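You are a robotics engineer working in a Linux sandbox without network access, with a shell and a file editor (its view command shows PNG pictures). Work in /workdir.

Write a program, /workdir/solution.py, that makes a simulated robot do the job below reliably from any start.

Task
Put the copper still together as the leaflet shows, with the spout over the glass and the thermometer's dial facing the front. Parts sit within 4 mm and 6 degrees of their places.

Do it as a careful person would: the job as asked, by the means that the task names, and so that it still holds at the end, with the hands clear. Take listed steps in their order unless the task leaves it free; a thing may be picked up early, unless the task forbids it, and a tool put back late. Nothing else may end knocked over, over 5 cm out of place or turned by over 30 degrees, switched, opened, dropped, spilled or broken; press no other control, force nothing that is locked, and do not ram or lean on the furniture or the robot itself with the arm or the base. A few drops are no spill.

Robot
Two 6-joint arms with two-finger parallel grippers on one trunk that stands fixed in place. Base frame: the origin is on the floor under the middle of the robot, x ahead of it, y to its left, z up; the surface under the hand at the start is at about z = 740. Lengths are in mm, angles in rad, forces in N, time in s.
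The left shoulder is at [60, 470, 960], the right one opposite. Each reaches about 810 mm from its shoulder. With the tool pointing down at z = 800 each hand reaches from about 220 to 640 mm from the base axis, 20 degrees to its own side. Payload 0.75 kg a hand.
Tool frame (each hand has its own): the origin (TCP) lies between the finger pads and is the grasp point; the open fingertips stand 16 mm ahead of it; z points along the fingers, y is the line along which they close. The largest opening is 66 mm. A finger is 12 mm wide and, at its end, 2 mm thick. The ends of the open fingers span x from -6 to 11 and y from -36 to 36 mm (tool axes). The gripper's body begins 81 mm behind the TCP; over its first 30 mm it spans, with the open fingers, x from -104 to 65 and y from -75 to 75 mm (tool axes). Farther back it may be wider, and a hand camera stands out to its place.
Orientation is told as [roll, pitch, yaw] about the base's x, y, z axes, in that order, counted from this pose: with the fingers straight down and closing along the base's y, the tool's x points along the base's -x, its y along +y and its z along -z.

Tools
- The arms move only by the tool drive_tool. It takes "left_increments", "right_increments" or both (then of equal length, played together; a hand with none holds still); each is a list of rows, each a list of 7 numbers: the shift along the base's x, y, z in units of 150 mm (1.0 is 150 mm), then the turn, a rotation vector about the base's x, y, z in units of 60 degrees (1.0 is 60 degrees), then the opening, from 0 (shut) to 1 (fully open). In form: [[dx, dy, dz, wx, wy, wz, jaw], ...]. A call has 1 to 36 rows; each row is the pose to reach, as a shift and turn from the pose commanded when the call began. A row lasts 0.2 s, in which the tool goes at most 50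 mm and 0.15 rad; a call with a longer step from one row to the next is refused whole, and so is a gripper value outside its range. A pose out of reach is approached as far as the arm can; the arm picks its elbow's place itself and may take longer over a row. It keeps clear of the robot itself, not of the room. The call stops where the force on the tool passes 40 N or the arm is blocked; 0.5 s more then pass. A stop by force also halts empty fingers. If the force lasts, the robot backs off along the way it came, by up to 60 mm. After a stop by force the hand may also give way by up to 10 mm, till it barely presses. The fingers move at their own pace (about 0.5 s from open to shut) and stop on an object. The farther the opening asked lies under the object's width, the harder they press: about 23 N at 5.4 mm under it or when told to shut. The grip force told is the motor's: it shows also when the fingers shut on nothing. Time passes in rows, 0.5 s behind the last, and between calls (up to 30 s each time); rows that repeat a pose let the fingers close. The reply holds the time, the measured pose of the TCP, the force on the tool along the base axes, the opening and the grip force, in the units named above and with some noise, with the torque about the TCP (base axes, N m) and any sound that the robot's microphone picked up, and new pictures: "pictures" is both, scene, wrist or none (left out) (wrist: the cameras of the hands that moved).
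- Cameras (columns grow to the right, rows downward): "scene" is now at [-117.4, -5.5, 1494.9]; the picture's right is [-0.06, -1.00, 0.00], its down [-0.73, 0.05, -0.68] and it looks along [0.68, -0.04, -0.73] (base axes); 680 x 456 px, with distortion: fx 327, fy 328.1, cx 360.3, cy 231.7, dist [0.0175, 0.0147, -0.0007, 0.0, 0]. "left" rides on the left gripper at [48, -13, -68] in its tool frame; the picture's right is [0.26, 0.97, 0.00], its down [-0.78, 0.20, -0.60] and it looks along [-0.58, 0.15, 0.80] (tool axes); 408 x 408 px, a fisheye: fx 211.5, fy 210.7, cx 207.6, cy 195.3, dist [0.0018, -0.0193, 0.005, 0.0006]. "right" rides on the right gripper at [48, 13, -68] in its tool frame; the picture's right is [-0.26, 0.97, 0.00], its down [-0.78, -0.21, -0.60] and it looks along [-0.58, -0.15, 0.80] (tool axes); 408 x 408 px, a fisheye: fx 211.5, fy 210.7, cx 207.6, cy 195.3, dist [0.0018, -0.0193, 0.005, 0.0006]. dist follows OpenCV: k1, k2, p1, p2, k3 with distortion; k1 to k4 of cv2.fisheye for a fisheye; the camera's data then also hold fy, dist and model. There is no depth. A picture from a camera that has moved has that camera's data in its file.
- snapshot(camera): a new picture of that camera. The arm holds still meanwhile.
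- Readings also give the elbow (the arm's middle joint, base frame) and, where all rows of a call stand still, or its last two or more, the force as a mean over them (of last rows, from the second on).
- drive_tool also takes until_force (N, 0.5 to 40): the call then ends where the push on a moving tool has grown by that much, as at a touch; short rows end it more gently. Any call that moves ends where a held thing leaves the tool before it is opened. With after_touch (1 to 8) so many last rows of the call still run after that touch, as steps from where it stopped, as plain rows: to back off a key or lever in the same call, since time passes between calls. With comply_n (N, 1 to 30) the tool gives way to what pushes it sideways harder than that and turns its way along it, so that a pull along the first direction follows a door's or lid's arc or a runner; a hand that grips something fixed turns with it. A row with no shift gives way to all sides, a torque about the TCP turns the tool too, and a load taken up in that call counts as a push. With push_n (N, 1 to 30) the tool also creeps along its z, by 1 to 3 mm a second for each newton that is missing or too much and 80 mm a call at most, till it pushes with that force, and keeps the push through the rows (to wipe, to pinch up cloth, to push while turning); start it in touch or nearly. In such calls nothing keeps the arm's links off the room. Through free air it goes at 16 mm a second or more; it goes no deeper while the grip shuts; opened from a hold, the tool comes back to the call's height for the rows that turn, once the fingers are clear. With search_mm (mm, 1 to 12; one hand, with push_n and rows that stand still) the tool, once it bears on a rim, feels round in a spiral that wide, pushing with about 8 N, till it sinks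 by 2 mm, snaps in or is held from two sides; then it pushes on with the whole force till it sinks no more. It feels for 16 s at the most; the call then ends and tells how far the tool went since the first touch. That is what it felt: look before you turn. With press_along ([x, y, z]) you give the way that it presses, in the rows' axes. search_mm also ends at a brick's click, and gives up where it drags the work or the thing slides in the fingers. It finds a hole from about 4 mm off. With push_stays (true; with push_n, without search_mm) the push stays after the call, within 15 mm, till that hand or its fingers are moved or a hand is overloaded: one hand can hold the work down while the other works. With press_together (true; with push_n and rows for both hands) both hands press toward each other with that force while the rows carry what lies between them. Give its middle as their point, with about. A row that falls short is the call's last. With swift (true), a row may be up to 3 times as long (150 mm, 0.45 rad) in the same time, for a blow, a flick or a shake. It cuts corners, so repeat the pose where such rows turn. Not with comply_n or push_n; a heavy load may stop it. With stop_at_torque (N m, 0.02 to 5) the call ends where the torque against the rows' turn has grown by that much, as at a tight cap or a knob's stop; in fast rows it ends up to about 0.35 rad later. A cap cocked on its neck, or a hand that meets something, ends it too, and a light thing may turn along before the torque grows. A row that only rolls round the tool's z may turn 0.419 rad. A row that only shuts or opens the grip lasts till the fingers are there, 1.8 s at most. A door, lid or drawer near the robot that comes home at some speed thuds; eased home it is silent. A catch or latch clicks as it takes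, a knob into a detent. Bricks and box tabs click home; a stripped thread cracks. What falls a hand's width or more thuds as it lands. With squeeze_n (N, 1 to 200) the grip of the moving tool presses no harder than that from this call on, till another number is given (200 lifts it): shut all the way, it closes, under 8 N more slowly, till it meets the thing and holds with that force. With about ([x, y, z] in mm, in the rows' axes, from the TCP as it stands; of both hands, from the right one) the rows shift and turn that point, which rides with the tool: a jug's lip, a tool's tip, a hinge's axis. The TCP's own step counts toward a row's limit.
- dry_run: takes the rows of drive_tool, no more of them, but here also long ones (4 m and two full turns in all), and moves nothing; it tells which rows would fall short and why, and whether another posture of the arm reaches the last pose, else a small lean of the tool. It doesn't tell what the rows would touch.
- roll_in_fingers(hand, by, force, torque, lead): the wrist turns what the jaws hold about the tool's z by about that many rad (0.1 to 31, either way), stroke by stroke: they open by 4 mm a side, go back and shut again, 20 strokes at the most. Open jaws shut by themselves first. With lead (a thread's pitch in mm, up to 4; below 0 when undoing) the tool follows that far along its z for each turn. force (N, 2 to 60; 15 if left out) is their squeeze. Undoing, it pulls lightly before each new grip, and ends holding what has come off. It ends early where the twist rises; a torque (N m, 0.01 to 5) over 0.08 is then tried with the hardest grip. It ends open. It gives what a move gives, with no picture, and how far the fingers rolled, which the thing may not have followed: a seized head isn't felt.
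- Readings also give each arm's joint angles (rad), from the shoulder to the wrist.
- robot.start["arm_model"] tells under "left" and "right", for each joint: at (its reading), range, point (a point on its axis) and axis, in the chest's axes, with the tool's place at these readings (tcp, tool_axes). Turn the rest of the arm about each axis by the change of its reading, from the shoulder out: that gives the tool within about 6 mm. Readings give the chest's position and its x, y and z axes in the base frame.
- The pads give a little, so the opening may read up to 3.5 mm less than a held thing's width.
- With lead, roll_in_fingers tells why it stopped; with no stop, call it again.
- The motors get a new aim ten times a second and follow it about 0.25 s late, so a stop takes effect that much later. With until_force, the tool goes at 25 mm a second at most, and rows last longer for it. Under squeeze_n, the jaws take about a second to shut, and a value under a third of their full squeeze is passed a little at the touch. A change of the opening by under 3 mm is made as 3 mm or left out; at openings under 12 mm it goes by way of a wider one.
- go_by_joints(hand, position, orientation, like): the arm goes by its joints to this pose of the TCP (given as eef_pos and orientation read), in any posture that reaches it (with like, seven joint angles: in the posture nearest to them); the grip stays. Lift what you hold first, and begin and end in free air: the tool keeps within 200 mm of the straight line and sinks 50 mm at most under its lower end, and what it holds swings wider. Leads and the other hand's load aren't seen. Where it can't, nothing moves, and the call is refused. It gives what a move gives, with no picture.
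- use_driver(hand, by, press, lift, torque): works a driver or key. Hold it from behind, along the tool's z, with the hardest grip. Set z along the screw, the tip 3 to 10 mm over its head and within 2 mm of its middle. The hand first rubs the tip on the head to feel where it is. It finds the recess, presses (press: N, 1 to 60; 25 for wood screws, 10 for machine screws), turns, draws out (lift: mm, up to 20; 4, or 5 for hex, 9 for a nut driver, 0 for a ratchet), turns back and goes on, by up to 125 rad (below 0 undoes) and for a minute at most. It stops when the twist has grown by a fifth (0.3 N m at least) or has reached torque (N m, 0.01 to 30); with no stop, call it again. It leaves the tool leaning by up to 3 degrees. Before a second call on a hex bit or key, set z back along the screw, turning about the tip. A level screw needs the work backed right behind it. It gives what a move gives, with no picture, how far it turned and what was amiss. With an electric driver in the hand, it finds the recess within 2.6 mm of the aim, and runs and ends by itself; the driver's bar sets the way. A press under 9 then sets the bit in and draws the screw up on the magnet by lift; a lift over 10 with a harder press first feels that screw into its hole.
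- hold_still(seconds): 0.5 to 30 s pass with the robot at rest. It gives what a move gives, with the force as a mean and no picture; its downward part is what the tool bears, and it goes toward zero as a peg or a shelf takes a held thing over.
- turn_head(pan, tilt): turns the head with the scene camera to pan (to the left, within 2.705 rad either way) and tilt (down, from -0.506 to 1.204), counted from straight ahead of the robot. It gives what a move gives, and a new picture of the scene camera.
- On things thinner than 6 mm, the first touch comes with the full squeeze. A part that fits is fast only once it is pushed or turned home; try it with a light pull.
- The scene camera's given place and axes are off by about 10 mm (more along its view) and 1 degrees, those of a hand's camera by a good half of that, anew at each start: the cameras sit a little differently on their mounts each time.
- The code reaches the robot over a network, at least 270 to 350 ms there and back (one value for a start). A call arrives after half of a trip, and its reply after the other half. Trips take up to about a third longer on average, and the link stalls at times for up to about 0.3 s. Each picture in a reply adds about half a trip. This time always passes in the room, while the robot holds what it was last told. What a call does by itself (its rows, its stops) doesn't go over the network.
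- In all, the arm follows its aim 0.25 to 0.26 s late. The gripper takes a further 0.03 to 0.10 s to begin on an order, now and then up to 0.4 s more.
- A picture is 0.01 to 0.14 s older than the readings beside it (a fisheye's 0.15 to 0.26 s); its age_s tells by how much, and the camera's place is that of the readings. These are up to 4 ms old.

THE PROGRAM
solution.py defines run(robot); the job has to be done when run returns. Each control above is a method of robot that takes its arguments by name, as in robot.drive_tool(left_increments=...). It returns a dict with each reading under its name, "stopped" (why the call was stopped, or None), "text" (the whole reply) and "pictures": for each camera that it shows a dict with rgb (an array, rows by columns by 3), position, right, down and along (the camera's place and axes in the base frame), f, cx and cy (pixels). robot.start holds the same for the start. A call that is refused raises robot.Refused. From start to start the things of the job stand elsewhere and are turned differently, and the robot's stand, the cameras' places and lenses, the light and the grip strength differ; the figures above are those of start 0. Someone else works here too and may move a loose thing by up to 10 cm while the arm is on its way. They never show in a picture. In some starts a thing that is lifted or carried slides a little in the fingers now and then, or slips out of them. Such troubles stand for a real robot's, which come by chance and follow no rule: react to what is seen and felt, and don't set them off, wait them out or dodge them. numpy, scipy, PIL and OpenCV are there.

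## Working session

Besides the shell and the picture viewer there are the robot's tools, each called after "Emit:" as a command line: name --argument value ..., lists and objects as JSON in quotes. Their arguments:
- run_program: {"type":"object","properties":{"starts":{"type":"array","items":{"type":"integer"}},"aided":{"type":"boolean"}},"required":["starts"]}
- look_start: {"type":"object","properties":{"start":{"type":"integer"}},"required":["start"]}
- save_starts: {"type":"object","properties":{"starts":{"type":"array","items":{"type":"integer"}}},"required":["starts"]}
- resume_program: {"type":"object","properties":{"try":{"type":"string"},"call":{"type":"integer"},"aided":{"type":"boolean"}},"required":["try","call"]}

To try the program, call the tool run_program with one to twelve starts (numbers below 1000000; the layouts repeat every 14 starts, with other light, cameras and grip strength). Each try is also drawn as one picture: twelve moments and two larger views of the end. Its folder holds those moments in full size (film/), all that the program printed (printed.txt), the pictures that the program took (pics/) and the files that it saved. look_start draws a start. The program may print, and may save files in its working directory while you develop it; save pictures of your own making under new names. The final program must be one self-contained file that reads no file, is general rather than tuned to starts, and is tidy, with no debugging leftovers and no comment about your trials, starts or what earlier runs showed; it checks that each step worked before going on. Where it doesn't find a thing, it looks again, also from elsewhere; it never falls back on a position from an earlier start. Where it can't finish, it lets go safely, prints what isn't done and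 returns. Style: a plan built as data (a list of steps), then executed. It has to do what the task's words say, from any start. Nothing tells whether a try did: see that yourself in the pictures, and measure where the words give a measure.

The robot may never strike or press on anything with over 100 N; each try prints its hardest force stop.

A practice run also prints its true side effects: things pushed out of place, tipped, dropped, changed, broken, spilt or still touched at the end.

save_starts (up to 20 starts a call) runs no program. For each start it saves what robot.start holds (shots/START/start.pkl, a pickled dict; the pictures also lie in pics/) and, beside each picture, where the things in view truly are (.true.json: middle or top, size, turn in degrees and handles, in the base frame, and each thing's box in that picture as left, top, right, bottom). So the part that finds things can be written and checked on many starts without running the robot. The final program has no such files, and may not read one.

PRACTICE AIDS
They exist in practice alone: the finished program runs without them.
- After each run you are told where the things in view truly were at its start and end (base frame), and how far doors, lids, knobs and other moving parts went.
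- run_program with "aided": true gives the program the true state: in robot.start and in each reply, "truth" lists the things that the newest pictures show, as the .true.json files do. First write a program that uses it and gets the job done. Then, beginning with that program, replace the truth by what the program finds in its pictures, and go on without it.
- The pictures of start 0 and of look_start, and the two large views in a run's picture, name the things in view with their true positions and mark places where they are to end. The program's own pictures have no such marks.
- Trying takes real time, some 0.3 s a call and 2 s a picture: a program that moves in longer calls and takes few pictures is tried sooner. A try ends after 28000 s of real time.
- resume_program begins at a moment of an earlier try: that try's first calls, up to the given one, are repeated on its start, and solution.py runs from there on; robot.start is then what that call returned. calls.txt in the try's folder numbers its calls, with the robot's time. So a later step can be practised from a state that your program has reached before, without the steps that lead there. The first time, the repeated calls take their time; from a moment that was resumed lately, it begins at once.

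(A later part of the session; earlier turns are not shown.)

View /workdir/pics/s.png

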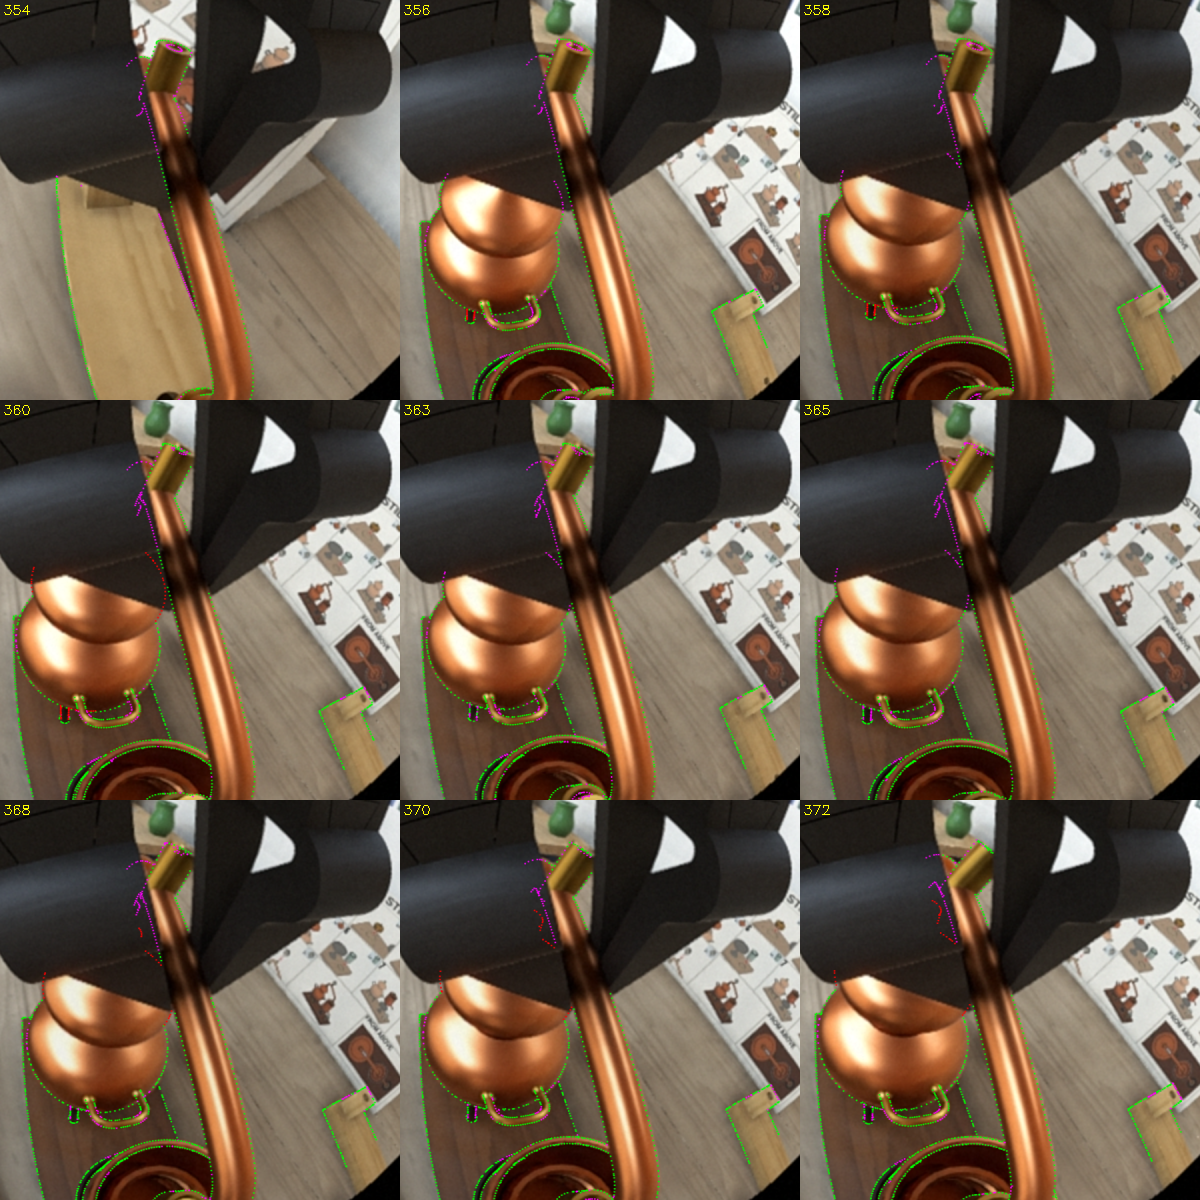

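```bash
cd /workdir/dev; wc -l [a-z]_*.py; cat j_act.py
```

```text
   132 a_geo.py
   237 b_mesh.py
   147 c_pic.py
   218 d_parts.py
   162 e_arm.py
   148 f_track.py
   161 g_find.py
   389 h_world.py
   301 i_plan.py
   373 j_act.py
   131 k_run.py
  2399 total


# ---------------------------------------------------------------- acting

PARKED = {hand: np.array([side * 0.6, 0, 1.45, 0, 1.65, side * 0.6]) for hand, side in zip(HANDS, (1, -1))}
SWEEP = [np.array([x, y, TABLE_Z]) for y in (450, 225, 0, -225, -450) for x in (760, 600, 400)]
DITHER = np.array([(0, 0), (0, 0), (2, 0), (-2, 0), (0, 2), (0, -2), (3.5, 0), (-3.5, 0), (0, 0)])  # along and across the view
PLAY = 1.2  # how far a part can be off the middle of its hole


class Hitch(Exception):
    """A move didn't work out as planned."""


class Worker:
    """Looks for parts, takes them and sets them down, checking each move in the pictures."""

    def __init__(self, robot):
        self.robot, self.world = robot, World(robot)
        self.parked, self.missing, self.confirmed = set(), set(), set()
        self.held_width, self.inspected, self.seatings = 0.0, False, dict.fromkeys(KIT, 0)

    def shun_poses(self):
        """Makes the hands come from other sides to where they have just met a hitch."""
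        for hand in set(HANDS) - self.parked:
            self.world.shunned[hand].append(self.world.place(hand))

    def follow(self, hand, path, speed, free=True):
        world, arm, name = self.world, self.world.arms[hand], self.world.held(hand)
        self.parked.discard(hand)
        done = arm.follow(path, speed, free)
        world.sync(hand)
        if name and arm.width < 0.3 * self.held_width:
            world.drop(name)
            raise Hitch(f"the {name} has slipped out of the fingers")
        if not done and free:
            world.doubt_near(world.place(hand)[:3, 3], 80)
            raise Hitch(f"the {hand} arm was stopped")

    def travel(self, hand, joints):
        path = route(self.world, hand, joints)
        if path is None:
            raise Hitch(f"the {hand} arm has no free way")
        self.follow(hand, path, 30.0 if self.world.held(hand) else 42.0)

    def park(self, *hands):
        for hand in hands:
            if hand not in self.parked:
                self.travel(hand, PARKED[hand])
                self.parked.add(hand)

    def reach(self, hand, gripper):
        """Brings the gripper to a pose, or as near as the arm can, with the other arm out of the way."""
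        self.park(*(other for other in HANDS if other != hand))
        self.travel(hand, nearest_joints(self.world, hand, gripper))

    def glide(self, hand, grippers, speed, free):
        """Goes through these poses, or as near as the arm can."""
        joints = self.world.arms[hand].joints
        path = joints + np.cumsum(wrap(np.diff([joints, *drawn_in(self.world, hand, np.array(grippers), 603.0)], axis=0)), 0)
        self.follow(hand, np.clip(path, JOINT_LOW - 0.04, JOINT_HIGH + 0.04), speed, free)

    def nudge(self, hand, gripper, speed=10.0, free=True, via=None):
        """A short move, straight or by way of another pose."""
        here = self.world.place(hand) if via is None else via
        count = int(np.max(np.divide(gap(here, gripper), (30, 0.2)))) + 1
        self.glide(hand, [blend(here, gripper, k / count) for k in range(via is None, count + 1)], speed, free)

    def view(self, point, distance, tried, facing=(), floor=SAFE_HEIGHT):
        """Puts a hand's camera where it sees the point, from another side than those tried; returns the hand, if one can."""
        for hand, gripper in viewpoints(self.world, point, distance, floor, tried, facing):
            if has_way(self.world, hand, gripper):
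                self.reach(hand, gripper)
                self.open_wide(hand)
                tried.append(self.world.place(f"{hand} camera")[:3, 3])
                return hand
        return None

    def open_wide(self, hand):
        if self.world.arms[hand].opening < MAX_OPENING:
            self.world.arms[hand].set_jaws(MAX_OPENING)

    def survey(self):
        """Finds the parts from above, and learns where each hand's camera and fingers truly are."""
        world = self.world
        for hand in HANDS:
            self.follow(hand, [PARKED[hand]], 42.0)
        self.parked.update(HANDS)
        self.robot.turn_head(pan=0.0, tilt=0.75)
        world.overview([name for name in KIT if name != "thermometer"])
        for hand, side in zip(HANDS, (1, -1)):
            for x, y, lean in ((360, 130, 10), (500, 250, 25), (400, 400, 0)):
                turn = rot_z(np.arctan2(side * (y - 470), x - 60)) @ rot_y(-lean * DEG)
                self.reach(hand, pose((x, side * y, TABLE_Z + 210), turn @ FINGERS_DOWN))
                if x == 360:
                    world.find_fingers(hand, [self.finger_view(hand, opening) for opening in (12.0, 38.0, MAX_OPENING)])
                world.arms[hand].set_jaws(15.0 if x == 500 else MAX_OPENING)
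                world.look(hand)

    def finger_view(self, hand, opening):
        self.world.arms[hand].set_jaws(opening)
        return self.world.snapshot(hand), self.world.shape(hand)

    def account(self, *needed):
        """Makes sure where everything is, and insists on the needed parts."""
        for name in KIT:
            if name != "leaflet" and self.world.trust.get(name) != SURE and (name in needed or name not in self.missing):
                if not self.locate(name):
                    self.missing.add(name)
                    if name in needed:
                        raise Hitch(f"the {name} can't be found")

    def floor(self, name):
        """How low a hand may go for a look: low only when it is known where everything else is."""
        return 50 if all(self.world.trust.get(other) == SURE for other in KIT if other not in (name, "leaflet")) else SAFE_HEIGHT

    def locate(self, name):
        """Looks for a part where it was last seen or has its perch, then with the head's camera, then all over the table."""
        world, refuted = self.world, []
        likely = [world.centre(name)] if name in world.trust else []
        likely += [world.perch(name)[:3, 3]] if world.perch(name) is not None else []
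        world.album = []
        if name in world.trust and self.confirm(name):
            return True
        sweep = sorted(SWEEP, key=lambda spot: np.linalg.norm(spot - likely[0])) if likely else SWEEP
        for spot in likely + ([] if name == "thermometer" else [None] * 3) + sweep:
            if spot is None:
                self.park(*HANDS)
                found = world.overview([name], refuted)
            else:
                spot, world.album = np.r_[spot[:2], TABLE_Z], []
                hand = self.view(spot, 190, [], floor=self.floor(name))
                if hand is None:
                    continue
                world.look(hand)
                found = world.find(world.picture, name, spot, 190, refuted)
            if found:
                refuted.append(world.centre(name))
                if self.confirm(name):
                    return True
        return False

    def confirm(self, name):
        """Looks at a part from near until two views agree on its pose, and forgets it if they don't."""
        world, part, tried, misses = self.world, KIT[name], [], 0
        if world.frames.parent[name] == "base":
            world.frames.loosen(name, variance(1.5, 2))
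        while len(tried) < 8 and misses < 2:
            before, centre, known = world.place(name), world.centre(name), world.trust[name] > ROUGH
            facing = [before[:3, :3] @ part.telltale] if part.telltale and known and len(tried) % 4 < 2 else ()
            if name == "thermometer" and (world.dial_odds <= 1 or world.frames.parent[name]):
                facing = np.outer((1, -1), before[:3, int(world.dial_odds <= 1 or len(tried) % 2)])
            hand = self.view(centre, 60 + 0.7 * part.shape.radius, tried, facing, self.floor(name) if known else SAFE_HEIGHT)
            if hand is None:
                break
            seen, seated = name in world.look(hand, name), world.stacked(name)
            if not (seen and seated):
                seen = world.find(world.picture, name, centre, 130)
            far, turn = gap(before, part.likest(world.place(name), before))
            note(f"    confirm {name}: seen {seen} moved {far:.1f} {turn / DEG:.1f} settled {seen and world.settled(name)}", err(name, world.place(name)))  # DEV
            if seen and known and far < 5 and turn < 8 * DEG and world.settled(name) and len(tried) > seated:
                world.trust[name] = SURE
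                self.confirmed.add(name)
                return True
            misses += not seen or (far > 40 and len(tried) > 2)
        world.forget(name)
        return False

    def take(self, name, hand, grip, width, swivel):
        """Grips a part as planned."""
        world, planned = self.world, self.world.place(name)
        arm, part = world.arms[hand], KIT[name]

        def grasp(back):
            place = part.likest(world.place(name), planned)
            far, turn = gap(place, planned)
            if far > 12 or turn > 10 * DEG:
                raise Hitch(f"the {name} has moved")
            return backed(swivelled(place, swivel) @ grip, back)

        self.reach(hand, grasp(STANDOFF))
        arm.set_jaws(opening_for(width, TAKING))
        for back in (28, 0, 0, 0, 0):
            if name not in world.look(hand, name):
                world.doubt(name)
                self.nudge(hand, backed(world.place(hand), APPROACH - back))
                raise Hitch(f"the {name} isn't where it was")
            far, turn = gap(world.place(hand), grasp(back))
            note(f"    approach {back}: off {far:.1f} mm {turn / DEG:.1f} deg", untwist(inverse(grasp(back)) @ world.place(hand))[:3])  # DEV
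            if not back and (arm.propped or far < 2.5 and turn < 2 * DEG):
                break
            self.nudge(hand, grasp(back), 10.0, back > 0 or far > 15)
        for _ in range(4):
            if arm.propped:
                note("    propped", arm.reply[f"{hand}_contact_force"])  # DEV
                self.nudge(hand, backed(world.place(hand), 0.7), 4.0, False)
        world.touched.add(name)
        self.confirmed, self.inspected = set(), False
        arm.set_jaws(0)
        world.sync(hand)
        hold = inverse(world.place(hand)) @ swivelled(part.likest(world.place(name), planned), swivel)
        hold[1, 3] -= carry(hold, grip[:3, 3])[1]
        note(f"    closed: width {arm.width:.1f} of {width}, grip off", untwist(inverse(grip) @ inverse(hold)) / (1, 1, 1, DEG, DEG, DEG))  # DEV
        if not max(width - 6.5, 0.3) < arm.width < width + 4:
            world.doubt(name)
            arm.set_jaws(opening_for(width, TAKING))
            self.nudge(hand, backed(world.place(hand)))
            raise Hitch(f"the fingers missed the {name}")
        self.held_width = arm.width
        world.frames.put(name, hand, hold, told_in(inverse(hold) @ PINCH, variance(1.2, 2.5 + abs(swivel) / DEG / 3)))

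    def lift(self, hand):
        """Raises the held part till it hangs clear, however it swings in the fingers."""
        world, name = self.world, self.world.held(hand)
        start = world.lowest(name)
        for _ in range(4):
            self.nudge(hand, shifted(world.place(hand), LOW_CARRY * UP), 8.0)
            self.watch(hand)
            if world.lowest(name) > start + LOW_CARRY / 2:
                break

    def watch(self, hand, *near):
        """Looks at the held part and at the things that it is to meet, and makes sure that it is still held."""
        world, name = self.world, self.world.held(hand)
        world.look(hand, name, *near)
        if name in world.picture.missed:
            raise Hitch(f"the {name} doesn't show in the fingers")

    def awaits(self, station):
        """Whether the newest picture shows a part's place where it is expected."""
        world, picture = self.world, self.world.picture
        shown = any(name in KIT and (name in station.near or world.frames.parent[name] in station.near) for name in picture.seen)
        return not station.near or shown and not picture.missed & (set(station.near) - {"trivet"})

    def holding(self, hand, station, height, aside=0.0):
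        """The gripper's pose that has the held part that high over its place."""
        return shifted(station.place(self.world), height * UP + aside) @ self.world.frames.between(hand, self.world.held(hand))

    def steer(self, hand, station, height, aside, speed, free, via=None):
        """Moves the held part to that height over its place and looks; tells how far it is off sideways, and how high."""
        world, name, gripper = self.world, self.world.held(hand), self.holding(hand, station, height, aside)
        if gap(world.place(hand), gripper)[1] > 25 * DEG or not within_reach(world, hand, gripper):
            raise Hitch(f"the {name} has slid in the fingers")
        self.nudge(hand, gripper, speed, free, via)
        if not free:
            world.jostle(*station.near)
        self.watch(hand, *station.near)
        note("    to", height, aside, "off", (world.place(name) - station.place(world))[:3, 3], world.arms[hand].reply[f"{hand}_contact_force"], dev_seat(name))  # DEV
        return station.miss(world, shifted(world.place(name), -aside))

    def set_down(self, hand, station):
        """Lowers the held part into its place, tries again a little aside where it catches, and lets go."""
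        world, name, entry = self.world, self.world.held(hand), station.entry
        note("  to", station.parent, station.local[:3, 3], round(heading(station.local) / DEG))  # DEV
        self.reach(hand, self.holding(hand, station, entry + HOVER))
        self.watch(hand, *station.near)
        sight, shown = unit((world.place(name) - world.place(f"{hand} camera"))[:3, 3] * (1, 1, 0)), self.awaits(station)
        for attempt, aside in enumerate(DITHER @ [sight, np.cross(UP, sight)]):
            for _ in range(5):
                askew = gap(world.place(name), station.place(world))[1] > 6 * DEG
                sideways, high = self.steer(hand, station, entry + (HOVER if askew else 6), aside, 10.0, True)
                shown = shown or self.awaits(station)
                if not shown or sideways < 2.5 and abs(high - entry - 6) < 4:
                    break
            if not shown:
                break
            via = self.holding(hand, station, entry + 2, aside)
            if entry > 8:
                sideways, high = self.steer(hand, station, entry - 6, aside, 4.0, False, via)
                via = None
            for press in (PRESS, 2.5 * PRESS) if entry <= 8 or high < entry - 2.5 else ():
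                sideways, high = self.steer(hand, station, -press, aside, 4.0, False, via)
                if high < max(2.0 + 0.3 * attempt, entry / 2 * (press > PRESS)) and (sideways < 5 or not entry):
                    return self.let_go(hand, station)
                if high > entry - 2.5 and sideways > 1.5:
                    break
                via = None
            self.nudge(hand, shifted(world.place(hand), (0, 0, entry + 6 - high)), 5.0)
        world.doubt(*station.near)
        raise Hitch(f"the {name} doesn't go into its place")

    def ease(self, hand, station):
        """Stands a part that is loose in its hole upright on its foot, so that nothing tips it when it is let go."""
        self.world.arms[hand].set_jaws(0, LIGHT_SQUEEZE)
        for attempt in range(8):
            sideways, high = self.steer(hand, station, -REST, 0.0, 4.0, False)
            note(f"    ease {sideways:.2f} {high:.1f}", dev_seat("thermometer"))  # DEV
            if sideways < 0.6 + 0.1 * attempt and high < 0.8 + 0.2 * attempt:
                break

    def let_go(self, hand, station):
        """Opens the fingers, backs off and sees how the part has settled."""
        world, arm, name = self.world, self.world.arms[hand], self.world.held(hand)
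        if station.loose:
            self.ease(hand, station)
            arm.set_jaws(opening_for(arm.width + 2, TAKING), LIGHT_SQUEEZE)
        else:
            arm.set_jaws(opening_for(arm.width + 2, LEAVING))
        note("    opened", dev_seat(name))  # DEV
        self.seatings[name] += station.parent == "base"
        place, goal = world.place(name), station.place(world)
        aside = (place - goal)[:3, 3] * (1, 1, 0)
        aside = unit(aside) * min(np.linalg.norm(aside), PLAY) if station.entry else aside
        place = pose(goal[:3, 3] + aside, turn_onto(place[:3, :3] @ goal[2, :3], UP) @ place[:3, :3])
        cov = on_table(KIT[name], place, 1.2, 1.5) + variance(0.3, 2.5 if name == "thermometer" else 0.8)
        world.frames.put(name, station.parent, inverse(world.place(station.parent)) @ place, cov)
        self.nudge(hand, backed(world.place(hand)), 8.0)
        world.jostle(*station.near)
        if name not in world.look(hand, name, *station.near) or station.loose or KIT[name].telltale and not world.turn_shows(name):
            world.doubt(name)
        note("    released", dev_seat(name))  # DEV

    def turn_in_place(self, name, goal):
        """Turns a part that stands loose in its hole toward the goal, and stands it up."""
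        world, plan = self.world, Moves(self.world, name).twist(goal)
        if plan is None:
            world.doubt(name)
            raise Hitch(f"no hand can turn the {name}")
        (hand, *choice), stations = plan
        self.take(name, hand, *choice)
        self.watch(hand, *goal.near)
        self.glide(hand, [self.holding(hand, station, 1.0) for station in stations], 10.0, False)
        self.watch(hand, *goal.near)
        self.let_go(hand, stations[-1])

    def bring(self, name, goals, stopovers=list):
        """Moves a part to one of its goals or to a stopover on the way there, or else moves away what hinders that."""
        world = self.world
        moves, hand = Moves(world, name, goals, stopovers), world.frames.parent[name]
        if hand not in HANDS:
            choice = moves.first_grip()
            if choice is None:
                blocker = moves.blocker()
                if blocker:
                    return self.bring(blocker, table_stations(world, blocker, name))
                world.doubt(name, level=ROUGH)
                raise Hitch(f"no hand can move the {name}")
            hand = choice[0]
            self.take(name, *choice)
            self.lift(hand)
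        station = moves.destination(hand)
        if station is None:
            world.doubt(name)
            raise Hitch(f"the {name} can't be set down in this grip")
        self.set_down(hand, station)

    def put_away(self):
        """Sets down on the table whatever a hand holds."""
        world = self.world
        for hand in HANDS:
            name = world.held(hand)
            if name:
                world.look(hand, name)
            if name and name not in world.picture.missed:
                station = Moves(world, name, table_stations(world, name)).destination(hand)
                if station:
                    self.set_down(hand, station)
            if world.held(hand):
                self.lower_blindly(hand)

    def lower_blindly(self, hand):
        """Takes a part that is held in an unknown way down to a free spot on the table, and lets go there."""
        world, name = self.world, self.world.held(hand)
        gripper = world.place(hand)
        spots, cramp = free_spots(world, name)
        spot = spots[np.argmin(np.linalg.norm(spots - gripper[:3, 3], axis=1) + 3 * cramp)]
        lowest = min(world.lowest(name), gripper[2, 3] - 25)
        gripper = shifted(gripper, (*(spot - world.centre(name))[:2], TABLE_Z - lowest))
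        self.reach(hand, shifted(gripper, (0, 0, 2 * LOW_CARRY)))
        self.nudge(hand, gripper, 4.0, False)
        world.drop(name)
        self.open_wide(hand)
        self.nudge(hand, backed(world.place(hand)), 8.0)
```

```bash
cd /workdir/dev; cat k_run.py; cat e_arm.py
```

```text
# ---------------------------------------------------------------- the job

MOST_ATTEMPTS = 16
MOST_OFF, MOST_ASKEW = 3.5, 5 * DEG


class Survey:
    text = "find the base and the parts"

    @staticmethod
    def done(worker):
        return worker.world.table is not None

    @staticmethod
    def attempt(worker):
        worker.survey()


class Seat:
    """One step of the leaflet: a part, its place on the base, the turns of it that are as good,
    and the part that covers it later."""

    def __init__(self, name, at, entry, turns=1, mates=(), loose=False, under=None):
        self.name, self.text, self.under = name, f"put the {name} in its place", under
        self.needed = [name, "base", *(other for _, other, _ in mates)]
        station = Station("base", pose(at), entry, mates, loose)
        self.goals = [station.turned(k * 2 * np.pi / turns) for k in range(turns)]

    def done(self, worker):
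        world = worker.world
        if any(world.trust.get(name) != SURE for name in self.needed) or world.frames.parent[self.name] in HANDS:
            return False
        place, goal = world.frames.between(self.name, "base"), self.goals[0]
        sideways, high = goal.miss(world, world.place(self.name))
        tilt, turn = np.arccos(min(place[2, 2], 1)), wrap(heading(place), 2 * np.pi / len(self.goals)) * (len(self.goals) < ROUND)
        dev_check(self.name, f"{sideways:.1f} {high:.1f} mm tilt {tilt / DEG:.1f} turn {turn / DEG:.1f}")  # DEV
        patience = max(worker.seatings[self.name] - 1 - 2 * goal.loose, 0)
        if goal.loose:
            apart = np.hypot(*(world.frames.between(self.name, "pipe") - WELL)[:2, 3])
            dev_check("lean", f"apart {apart:.2f}")  # DEV
            return max(sideways, abs(high)) < MOST_OFF and apart < 1.8 + 0.4 * patience and abs(turn) < (3 + 0.4 * patience) * DEG
        most_turn = MOST_ASKEW if self.topmost(world) is not self else min((3 + 0.7 * patience) * DEG, MOST_ASKEW)
        return max(sideways, abs(high)) < MOST_OFF and tilt < MOST_ASKEW and abs(turn) < most_turn or world.roofed(self.name)

    def topmost(self, world):
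        """The step whose part has to come off before this one's can be moved; this step if none."""
        above = next((step for step in PLAN if isinstance(step, Seat) and step.name == self.under), None)
        if above and above.name in world.trust and above.goals[0].miss(world, world.place(above.name))[0] < 25:
            return above.topmost(world)
        return self

    def attempt(self, worker):
        world = worker.world
        if world.frames.parent.get(self.name) == "base" and self.name not in worker.confirmed:
            world.doubt(self.name)
        if self.name not in map(world.held, HANDS) or any(world.trust.get(name) != SURE for name in self.needed):
            worker.put_away()
            worker.account(*self.needed)
            if next_step(worker) is not self:
                return
        top, goal = self.topmost(world), self.goals[0]
        if top is not self:
            worker.bring(top.name, table_stations(world, top.name))
        elif goal.loose and world.frames.parent[self.name] not in HANDS and max(goal.miss(world, world.place(self.name))) < MOST_OFF + 2:
            worker.turn_in_place(self.name, goal)
        else:
            turned = [goal.turned(a, REGRIP_COST + abs(a)) for a in np.arange(-150, 181, 30) * DEG if goal.loose and a]
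            worker.bring(self.name, self.goals + turned, lambda: table_stations(world, self.name))


class Inspect:
    text = "check the whole still"

    @staticmethod
    def done(worker):
        return worker.inspected

    @staticmethod
    def attempt(worker):
        world, tried = worker.world, []
        for point, distance in (((-85, 0, 90), 170), ((90, 0, 70), 170), ((-40, 0, 240), 130)):
            hand = worker.view(carry(world.place("base"), point), distance, tried, np.outer((1, -1), world.place("base")[:3, 1]))
            if hand:
                world.look(hand)
        worker.inspected = True


PLAN = [
    Survey,
    Seat("burner", (-85, 0, 16.3), 4, ROUND, under="trivet"),
    Seat("trivet", (-85, 0, 8.2), 8, 3, under="pot"),
    Seat("pot", (-85, 0, 58), 8, 2, [((0, 0, 0), "trivet", (0, 0, 50))], under="head"),
    Seat("head", (-85, 0, 134), 12, ROUND, [((0, 0, 11.6), "pot", (0, 0, 87.6))], under="pipe"),
    Seat("glass", (131.3, 0, 16.3), 4, ROUND, under="bucket"),
    Seat("bucket", (55.1, 0, 72.6), 6, under="pipe"),
    Seat("pipe", (-15, 0, 164), 12, 1, [((-PIN_X, 0, 48.2), "head", (0, 0, 77.9)), ((PIN_X, 0, 12.2), "bucket", (0, 0, 103.6))],
         under="thermometer"),
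    Seat("thermometer", (-55, 0, 280), 13, 1, [((0, 0, -20.8), "pipe", (-40, 0, 95.4))], loose=True),
    Inspect,
]


def next_step(worker):
    return next((step for step in PLAN if not step.done(worker)), None)


def run(robot):
    worker = Worker(robot)
    worker = dev_resume(worker)  # DEV
    attempts = dict.fromkeys(PLAN, 0)
    while step := next_step(worker):
        if attempts[step] == MOST_ATTEMPTS:
            break
        attempts[step] += 1
        dev_checkpoint(worker, step)  # DEV
        try:
            step.attempt(worker)
        except (Hitch, robot.Refused) as hitch:
            note("HITCH", hitch)  # DEV
            worker.shun_poses()
            print(f"While trying to {step.text}: {hitch}")
    for action in (worker.put_away, lambda: worker.park(*HANDS)):
        try:
            action()
        except (Hitch, robot.Refused) as hitch:
            print(hitch)
    for step in PLAN:
        if not step.done(worker):
            print("Not done:", step.text)


# ---------------------------------------------------------------- arms

SHOULDER = {"left": np.array([60.0, 470.0, 960.0]), "right": np.array([60.0, -470.0, 960.0])}
JOINTS = (((0, 0, 0), 2), ((0, 0, 0), 1), ((60, 0, 300), 1), ((0, 0, 300), 2), ((0, 0, 0), 1), ((0, 0, 0), 2))
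UPPER_ARM, CRANK, FOREARM, WRIST_TO_TCP = np.hypot(60, 300), np.arctan2(60, 300), 300.0, 199.7
LIMB_RADIUS = 48.0
JOINT_LOW = np.array([-2.2, -0.9, 0.42, -1.95, 0.19, -3.0])
JOINT_HIGH = np.array([2.2, 1.215, 2.7, 1.95, 2.15, 3.0])
JOINT_PLAY = np.array([3.1, 21.4, 8.3, 3.2, 5.6, 3.5]) * 1e-3  # how far friction keeps a joint behind its aim
JOINT_SAG = np.array([0, 16, 17, 35, 21, 0]) * 1e-6  # how far weight bends it for each mm of the hand's lever
JOINT_NOISE = np.array([1.0, 2.2, 3.5, 1.8, 2.5, 2.0]) * 1e-3  # scatter of where it comes to rest
JOINT_STEP = np.array([0.6, 2, 1, 1, 1, 1]) * 1e-3  # smaller moves don't count as a change of direction
TOUCH = 9.0  # an upward force that friction alone doesn't give
FINGERS_DOWN = np.diag([-1.0, 1.0, -1.0])


def link(k, angles):
    offset, axis = JOINTS[k]
    t, (a, b) = np.zeros((*np.shape(angles), 4, 4)) + pose(offset), (2, 0) if axis == 1 else (0, 1)
    t[..., a, a] = t[..., b, b] = np.cos(angles)
    t[..., b, a], t[..., a, b] = np.sin(angles), -np.sin(angles)
    return t


def tool_at(hand, joints):
    t = pose(SHOULDER[hand])
    for k in range(6):
        t = t @ link(k, joints[..., k])
    return t @ pose((0, 0, WRIST_TO_TCP))


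def limbs_at(hand, joints):
    """Points along the middle of the arm, from halfway up to the elbow out to the wrist."""
    upper = pose(SHOULDER[hand]) @ link(0, joints[:, 0]) @ link(1, joints[:, 1])
    return np.concatenate([carry_all(upper, np.linspace((30, 0, 150), JOINTS[2][0], 4)),
                           carry_all(upper @ link(2, joints[:, 2]), np.linspace((0, 0, 40), JOINTS[3][0], 7))], 1)


def joints_for(hand, tools):
    """Joint angles for one or many tool poses; the elbow is straight where a pose is out of reach."""
    x, y, z = np.moveaxis(tools[..., :3, 3] - WRIST_TO_TCP * tools[..., :3, 2] - SHOULDER[hand], -1, 0)
    cos = np.clip((x * x + y * y + z * z - UPPER_ARM ** 2 - FOREARM ** 2) / (2 * UPPER_ARM * FOREARM), -1, 1)
    bend, waist = np.arccos(cos), np.arctan2(y, x)
    lean = np.arctan2(np.hypot(x, y), z) - np.arctan2(FOREARM * np.sin(bend), UPPER_ARM + FOREARM * cos)
    c, s, cp, sp = np.cos(waist), np.sin(waist), np.cos(lean + bend), np.sin(lean + bend)
    forearm = np.stack([c * cp, s * cp, -sp, -s, c, 0 * c, c * sp, s * sp, cp], -1).reshape(*c.shape, 3, 3)
    m = forearm @ tools[..., :3, :3]
    return np.stack([waist, lean - CRANK, bend + CRANK, np.arctan2(m[..., 1, 2], m[..., 0, 2]),
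                     np.arccos(np.clip(m[..., 2, 2], -1, 1)), np.arctan2(m[..., 2, 1], -m[..., 2, 0])], -1)


def strain(joints, margin=0.0):
    """Grows as joints come near their ends, and is infinite within the margin of them."""
    room = np.minimum(joints - JOINT_LOW, JOINT_HIGH - joints)
    cost = np.sum(np.maximum(1 - room / (0.3, 0.12, 0.4, 0.6, 0.35, 0.3), 0) ** 2, -1)
    return np.where(room.min(-1) > margin, cost, np.inf)


def stray(a, b):
    """How one or many poses `b` differ from `a`: the shift in the base's axes and the turn in the tool's."""
    return np.concatenate([b[..., :3, 3] - a[:3, 3], rot_log(a[:3, :3].T @ b[..., :3, :3])], -1)


def jacobian(hand, joints):
    return stray(tool_at(hand, joints), tool_at(hand, joints + 1e-4 * np.eye(6))).T / 1e-4


class Arm:
    """Drives one arm along joint paths, making up for the lag that friction and weight give each joint."""

    def __init__(self, robot, hand):
        self.robot, self.hand, self.opening = robot, hand, MAX_OPENING
        self.read(robot.start)
        self.play, self.sides = JOINT_PLAY.copy(), np.zeros(6)
        self.aim = tool_at(hand, self.aim_for(self.joints))
        self.doubt = np.diag(np.r_[np.zeros(6), 0.12 * JOINT_PLAY] ** 2)  # covariance of the aim and of each joint's play
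        self.doubt[:6, :6] = variance(4, 1)

    def read(self, reply):
        roll, pitch, yaw = reply[f"{self.hand}_orientation"]
        self.tool = pose(reply[f"{self.hand}_eef_pos"], rot_z(yaw) @ rot_y(pitch) @ rot_x(roll) @ FINGERS_DOWN)
        self.joints, self.width = joints_for(self.hand, self.tool), reply[f"{self.hand}_width"]
        self.overstretched = reply[f"{self.hand}_joint angles"][3] < CRANK
        self.propped = reply[f"{self.hand}_contact_force"][2] > TOUCH
        self.reply = reply  # DEV

    def aim_for(self, joints):
        """What the joints have to be told so as to come to rest at these angles."""
        levers = -jacobian(self.hand, joints)[2]
        lag = self.sides * self.play - JOINT_SAG * levers
        lag[1] += 16e-6 * self.sides[1] * (levers[1] - 500) - 0.0147 * np.sin(joints[1] + CRANK) - 0.0076
        return joints + lag

    def forget_aim(self):
        self.aim = self.tool
        self.doubt[:6, :6] += variance(12, 2)

    def follow(self, path, speed=30.0, free=True, **options):
        """Goes through the joint angles of `path` at `speed` mm a row; tells whether nothing stopped it."""
        if self.overstretched:
            self.bend_elbow()
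        start, aims, paces = self.joints, [joints_for(self.hand, self.aim)], []
        for last, joints in zip([start, *path], path):
            self.sides = np.where(np.abs(joints - last) > JOINT_STEP, np.sign(joints - last), self.sides)
            aims += [self.aim_for(last), self.aim_for(joints)]
            paces += [40.0, speed]
        rows = [row for a, b, pace in zip(aims, aims[1:], paces) for row in self.rows_between(a, b, pace)]
        done = self.drive([*rows, tool_at(self.hand, aims[-1])], **options)
        dev_follow(self, start, path, aims, None, done, free)  # DEV
        if done and free and not self.propped:
            self.learn(self.joints - start, path[-1] - last)
        return done

    def rows_between(self, a, b, pace):
        marks = tool_at(self.hand, np.linspace(a, b, 7))
        far, turn = 6 * np.max([gap(*pair) for pair in zip(marks, marks[1:])], 0)
        count = np.ceil(max(far / pace, max(turn, np.abs(b - a).max()) / min(pace / 200, 0.13)) - 0.03)
        return tool_at(self.hand, np.linspace(a, b, int(count) + 1)[1:])

    def drive(self, rows, **options):
        while rows:
            turns = [gap(self.aim, row)[1] for row in rows[:36]]
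            count = next((k for k, turn in enumerate(turns) if turn > 2.8), len(turns))
            steps = [[*map(float, (row[:3, 3] - self.aim[:3, 3]) / 150),
                      *map(float, rot_log(row[:3, :3] @ self.aim[:3, :3].T) / (60 * DEG)),
                      float(self.opening / MAX_OPENING)] for row in rows[:count]]
            reply = self.robot.drive_tool(**{f"{self.hand}_increments": steps}, **options)
            self.read(reply)
            self.aim, rows = rows[count - 1], rows[count:]
            if reply["stopped"] or "out of reach" in reply["text"]:
                note("STOP", self.hand, reply["stopped"], [t for t in reply["text"].split("\n") if "reach" in t])  # DEV
                self.forget_aim()
                return False
        return True

    def learn(self, way, last_leg):
        """Corrects the tracked aim and each joint's play from where the joints came to rest."""
        far = np.abs(way).max()
        sliding = np.where(far > 0.3, np.abs(last_leg) > 0.02, way * self.sides > 0.003)
        noise = np.where(sliding, JOINT_NOISE * (1 + min(far, 0.5)), self.play)
        lever = jacobian(self.hand, self.joints)
        rows = np.c_[np.eye(6), -lever * self.sides * sliding]
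        self.doubt[:6, :6] += variance(0.2 + min(far, 1), 0.03 + 0.1 * min(far, 1))
        gain = self.doubt @ rows.T @ np.linalg.inv(rows @ self.doubt @ rows.T + lever * noise ** 2 @ lever.T + variance(0.5, 0.17))
        step = gain @ stray(self.aim, tool_at(self.hand, self.aim_for(self.joints)))
        self.doubt -= gain @ rows @ self.doubt
        self.aim = pose(self.aim[:3, 3] + step[:3], self.aim[:3, :3] @ rot_exp(step[3:6]))
        self.play = np.clip(self.play + step[6:], 0.4 * JOINT_PLAY, 1.6 * JOINT_PLAY)

    def bend_elbow(self):
        """Brings the elbow back when it has swung through straight."""
        roll, pitch, yaw = Rotation.from_matrix(self.tool[:3, :3] @ FINGERS_DOWN).as_euler("xyz")
        self.read(self.robot.go_by_joints(hand=self.hand, position=self.tool[:3, 3].tolist(), orientation=[roll, pitch, yaw],
                                          like=np.insert(self.joints, 2, 0).tolist()))
        self.forget_aim()

    def set_jaws(self, opening, squeeze=FULL_SQUEEZE):
        self.opening = np.clip(opening, 0, MAX_OPENING)
        self.drive([self.aim] * 2, squeeze_n=squeeze)
        self.doubt[2, 2] += 1.5 ** 2
```

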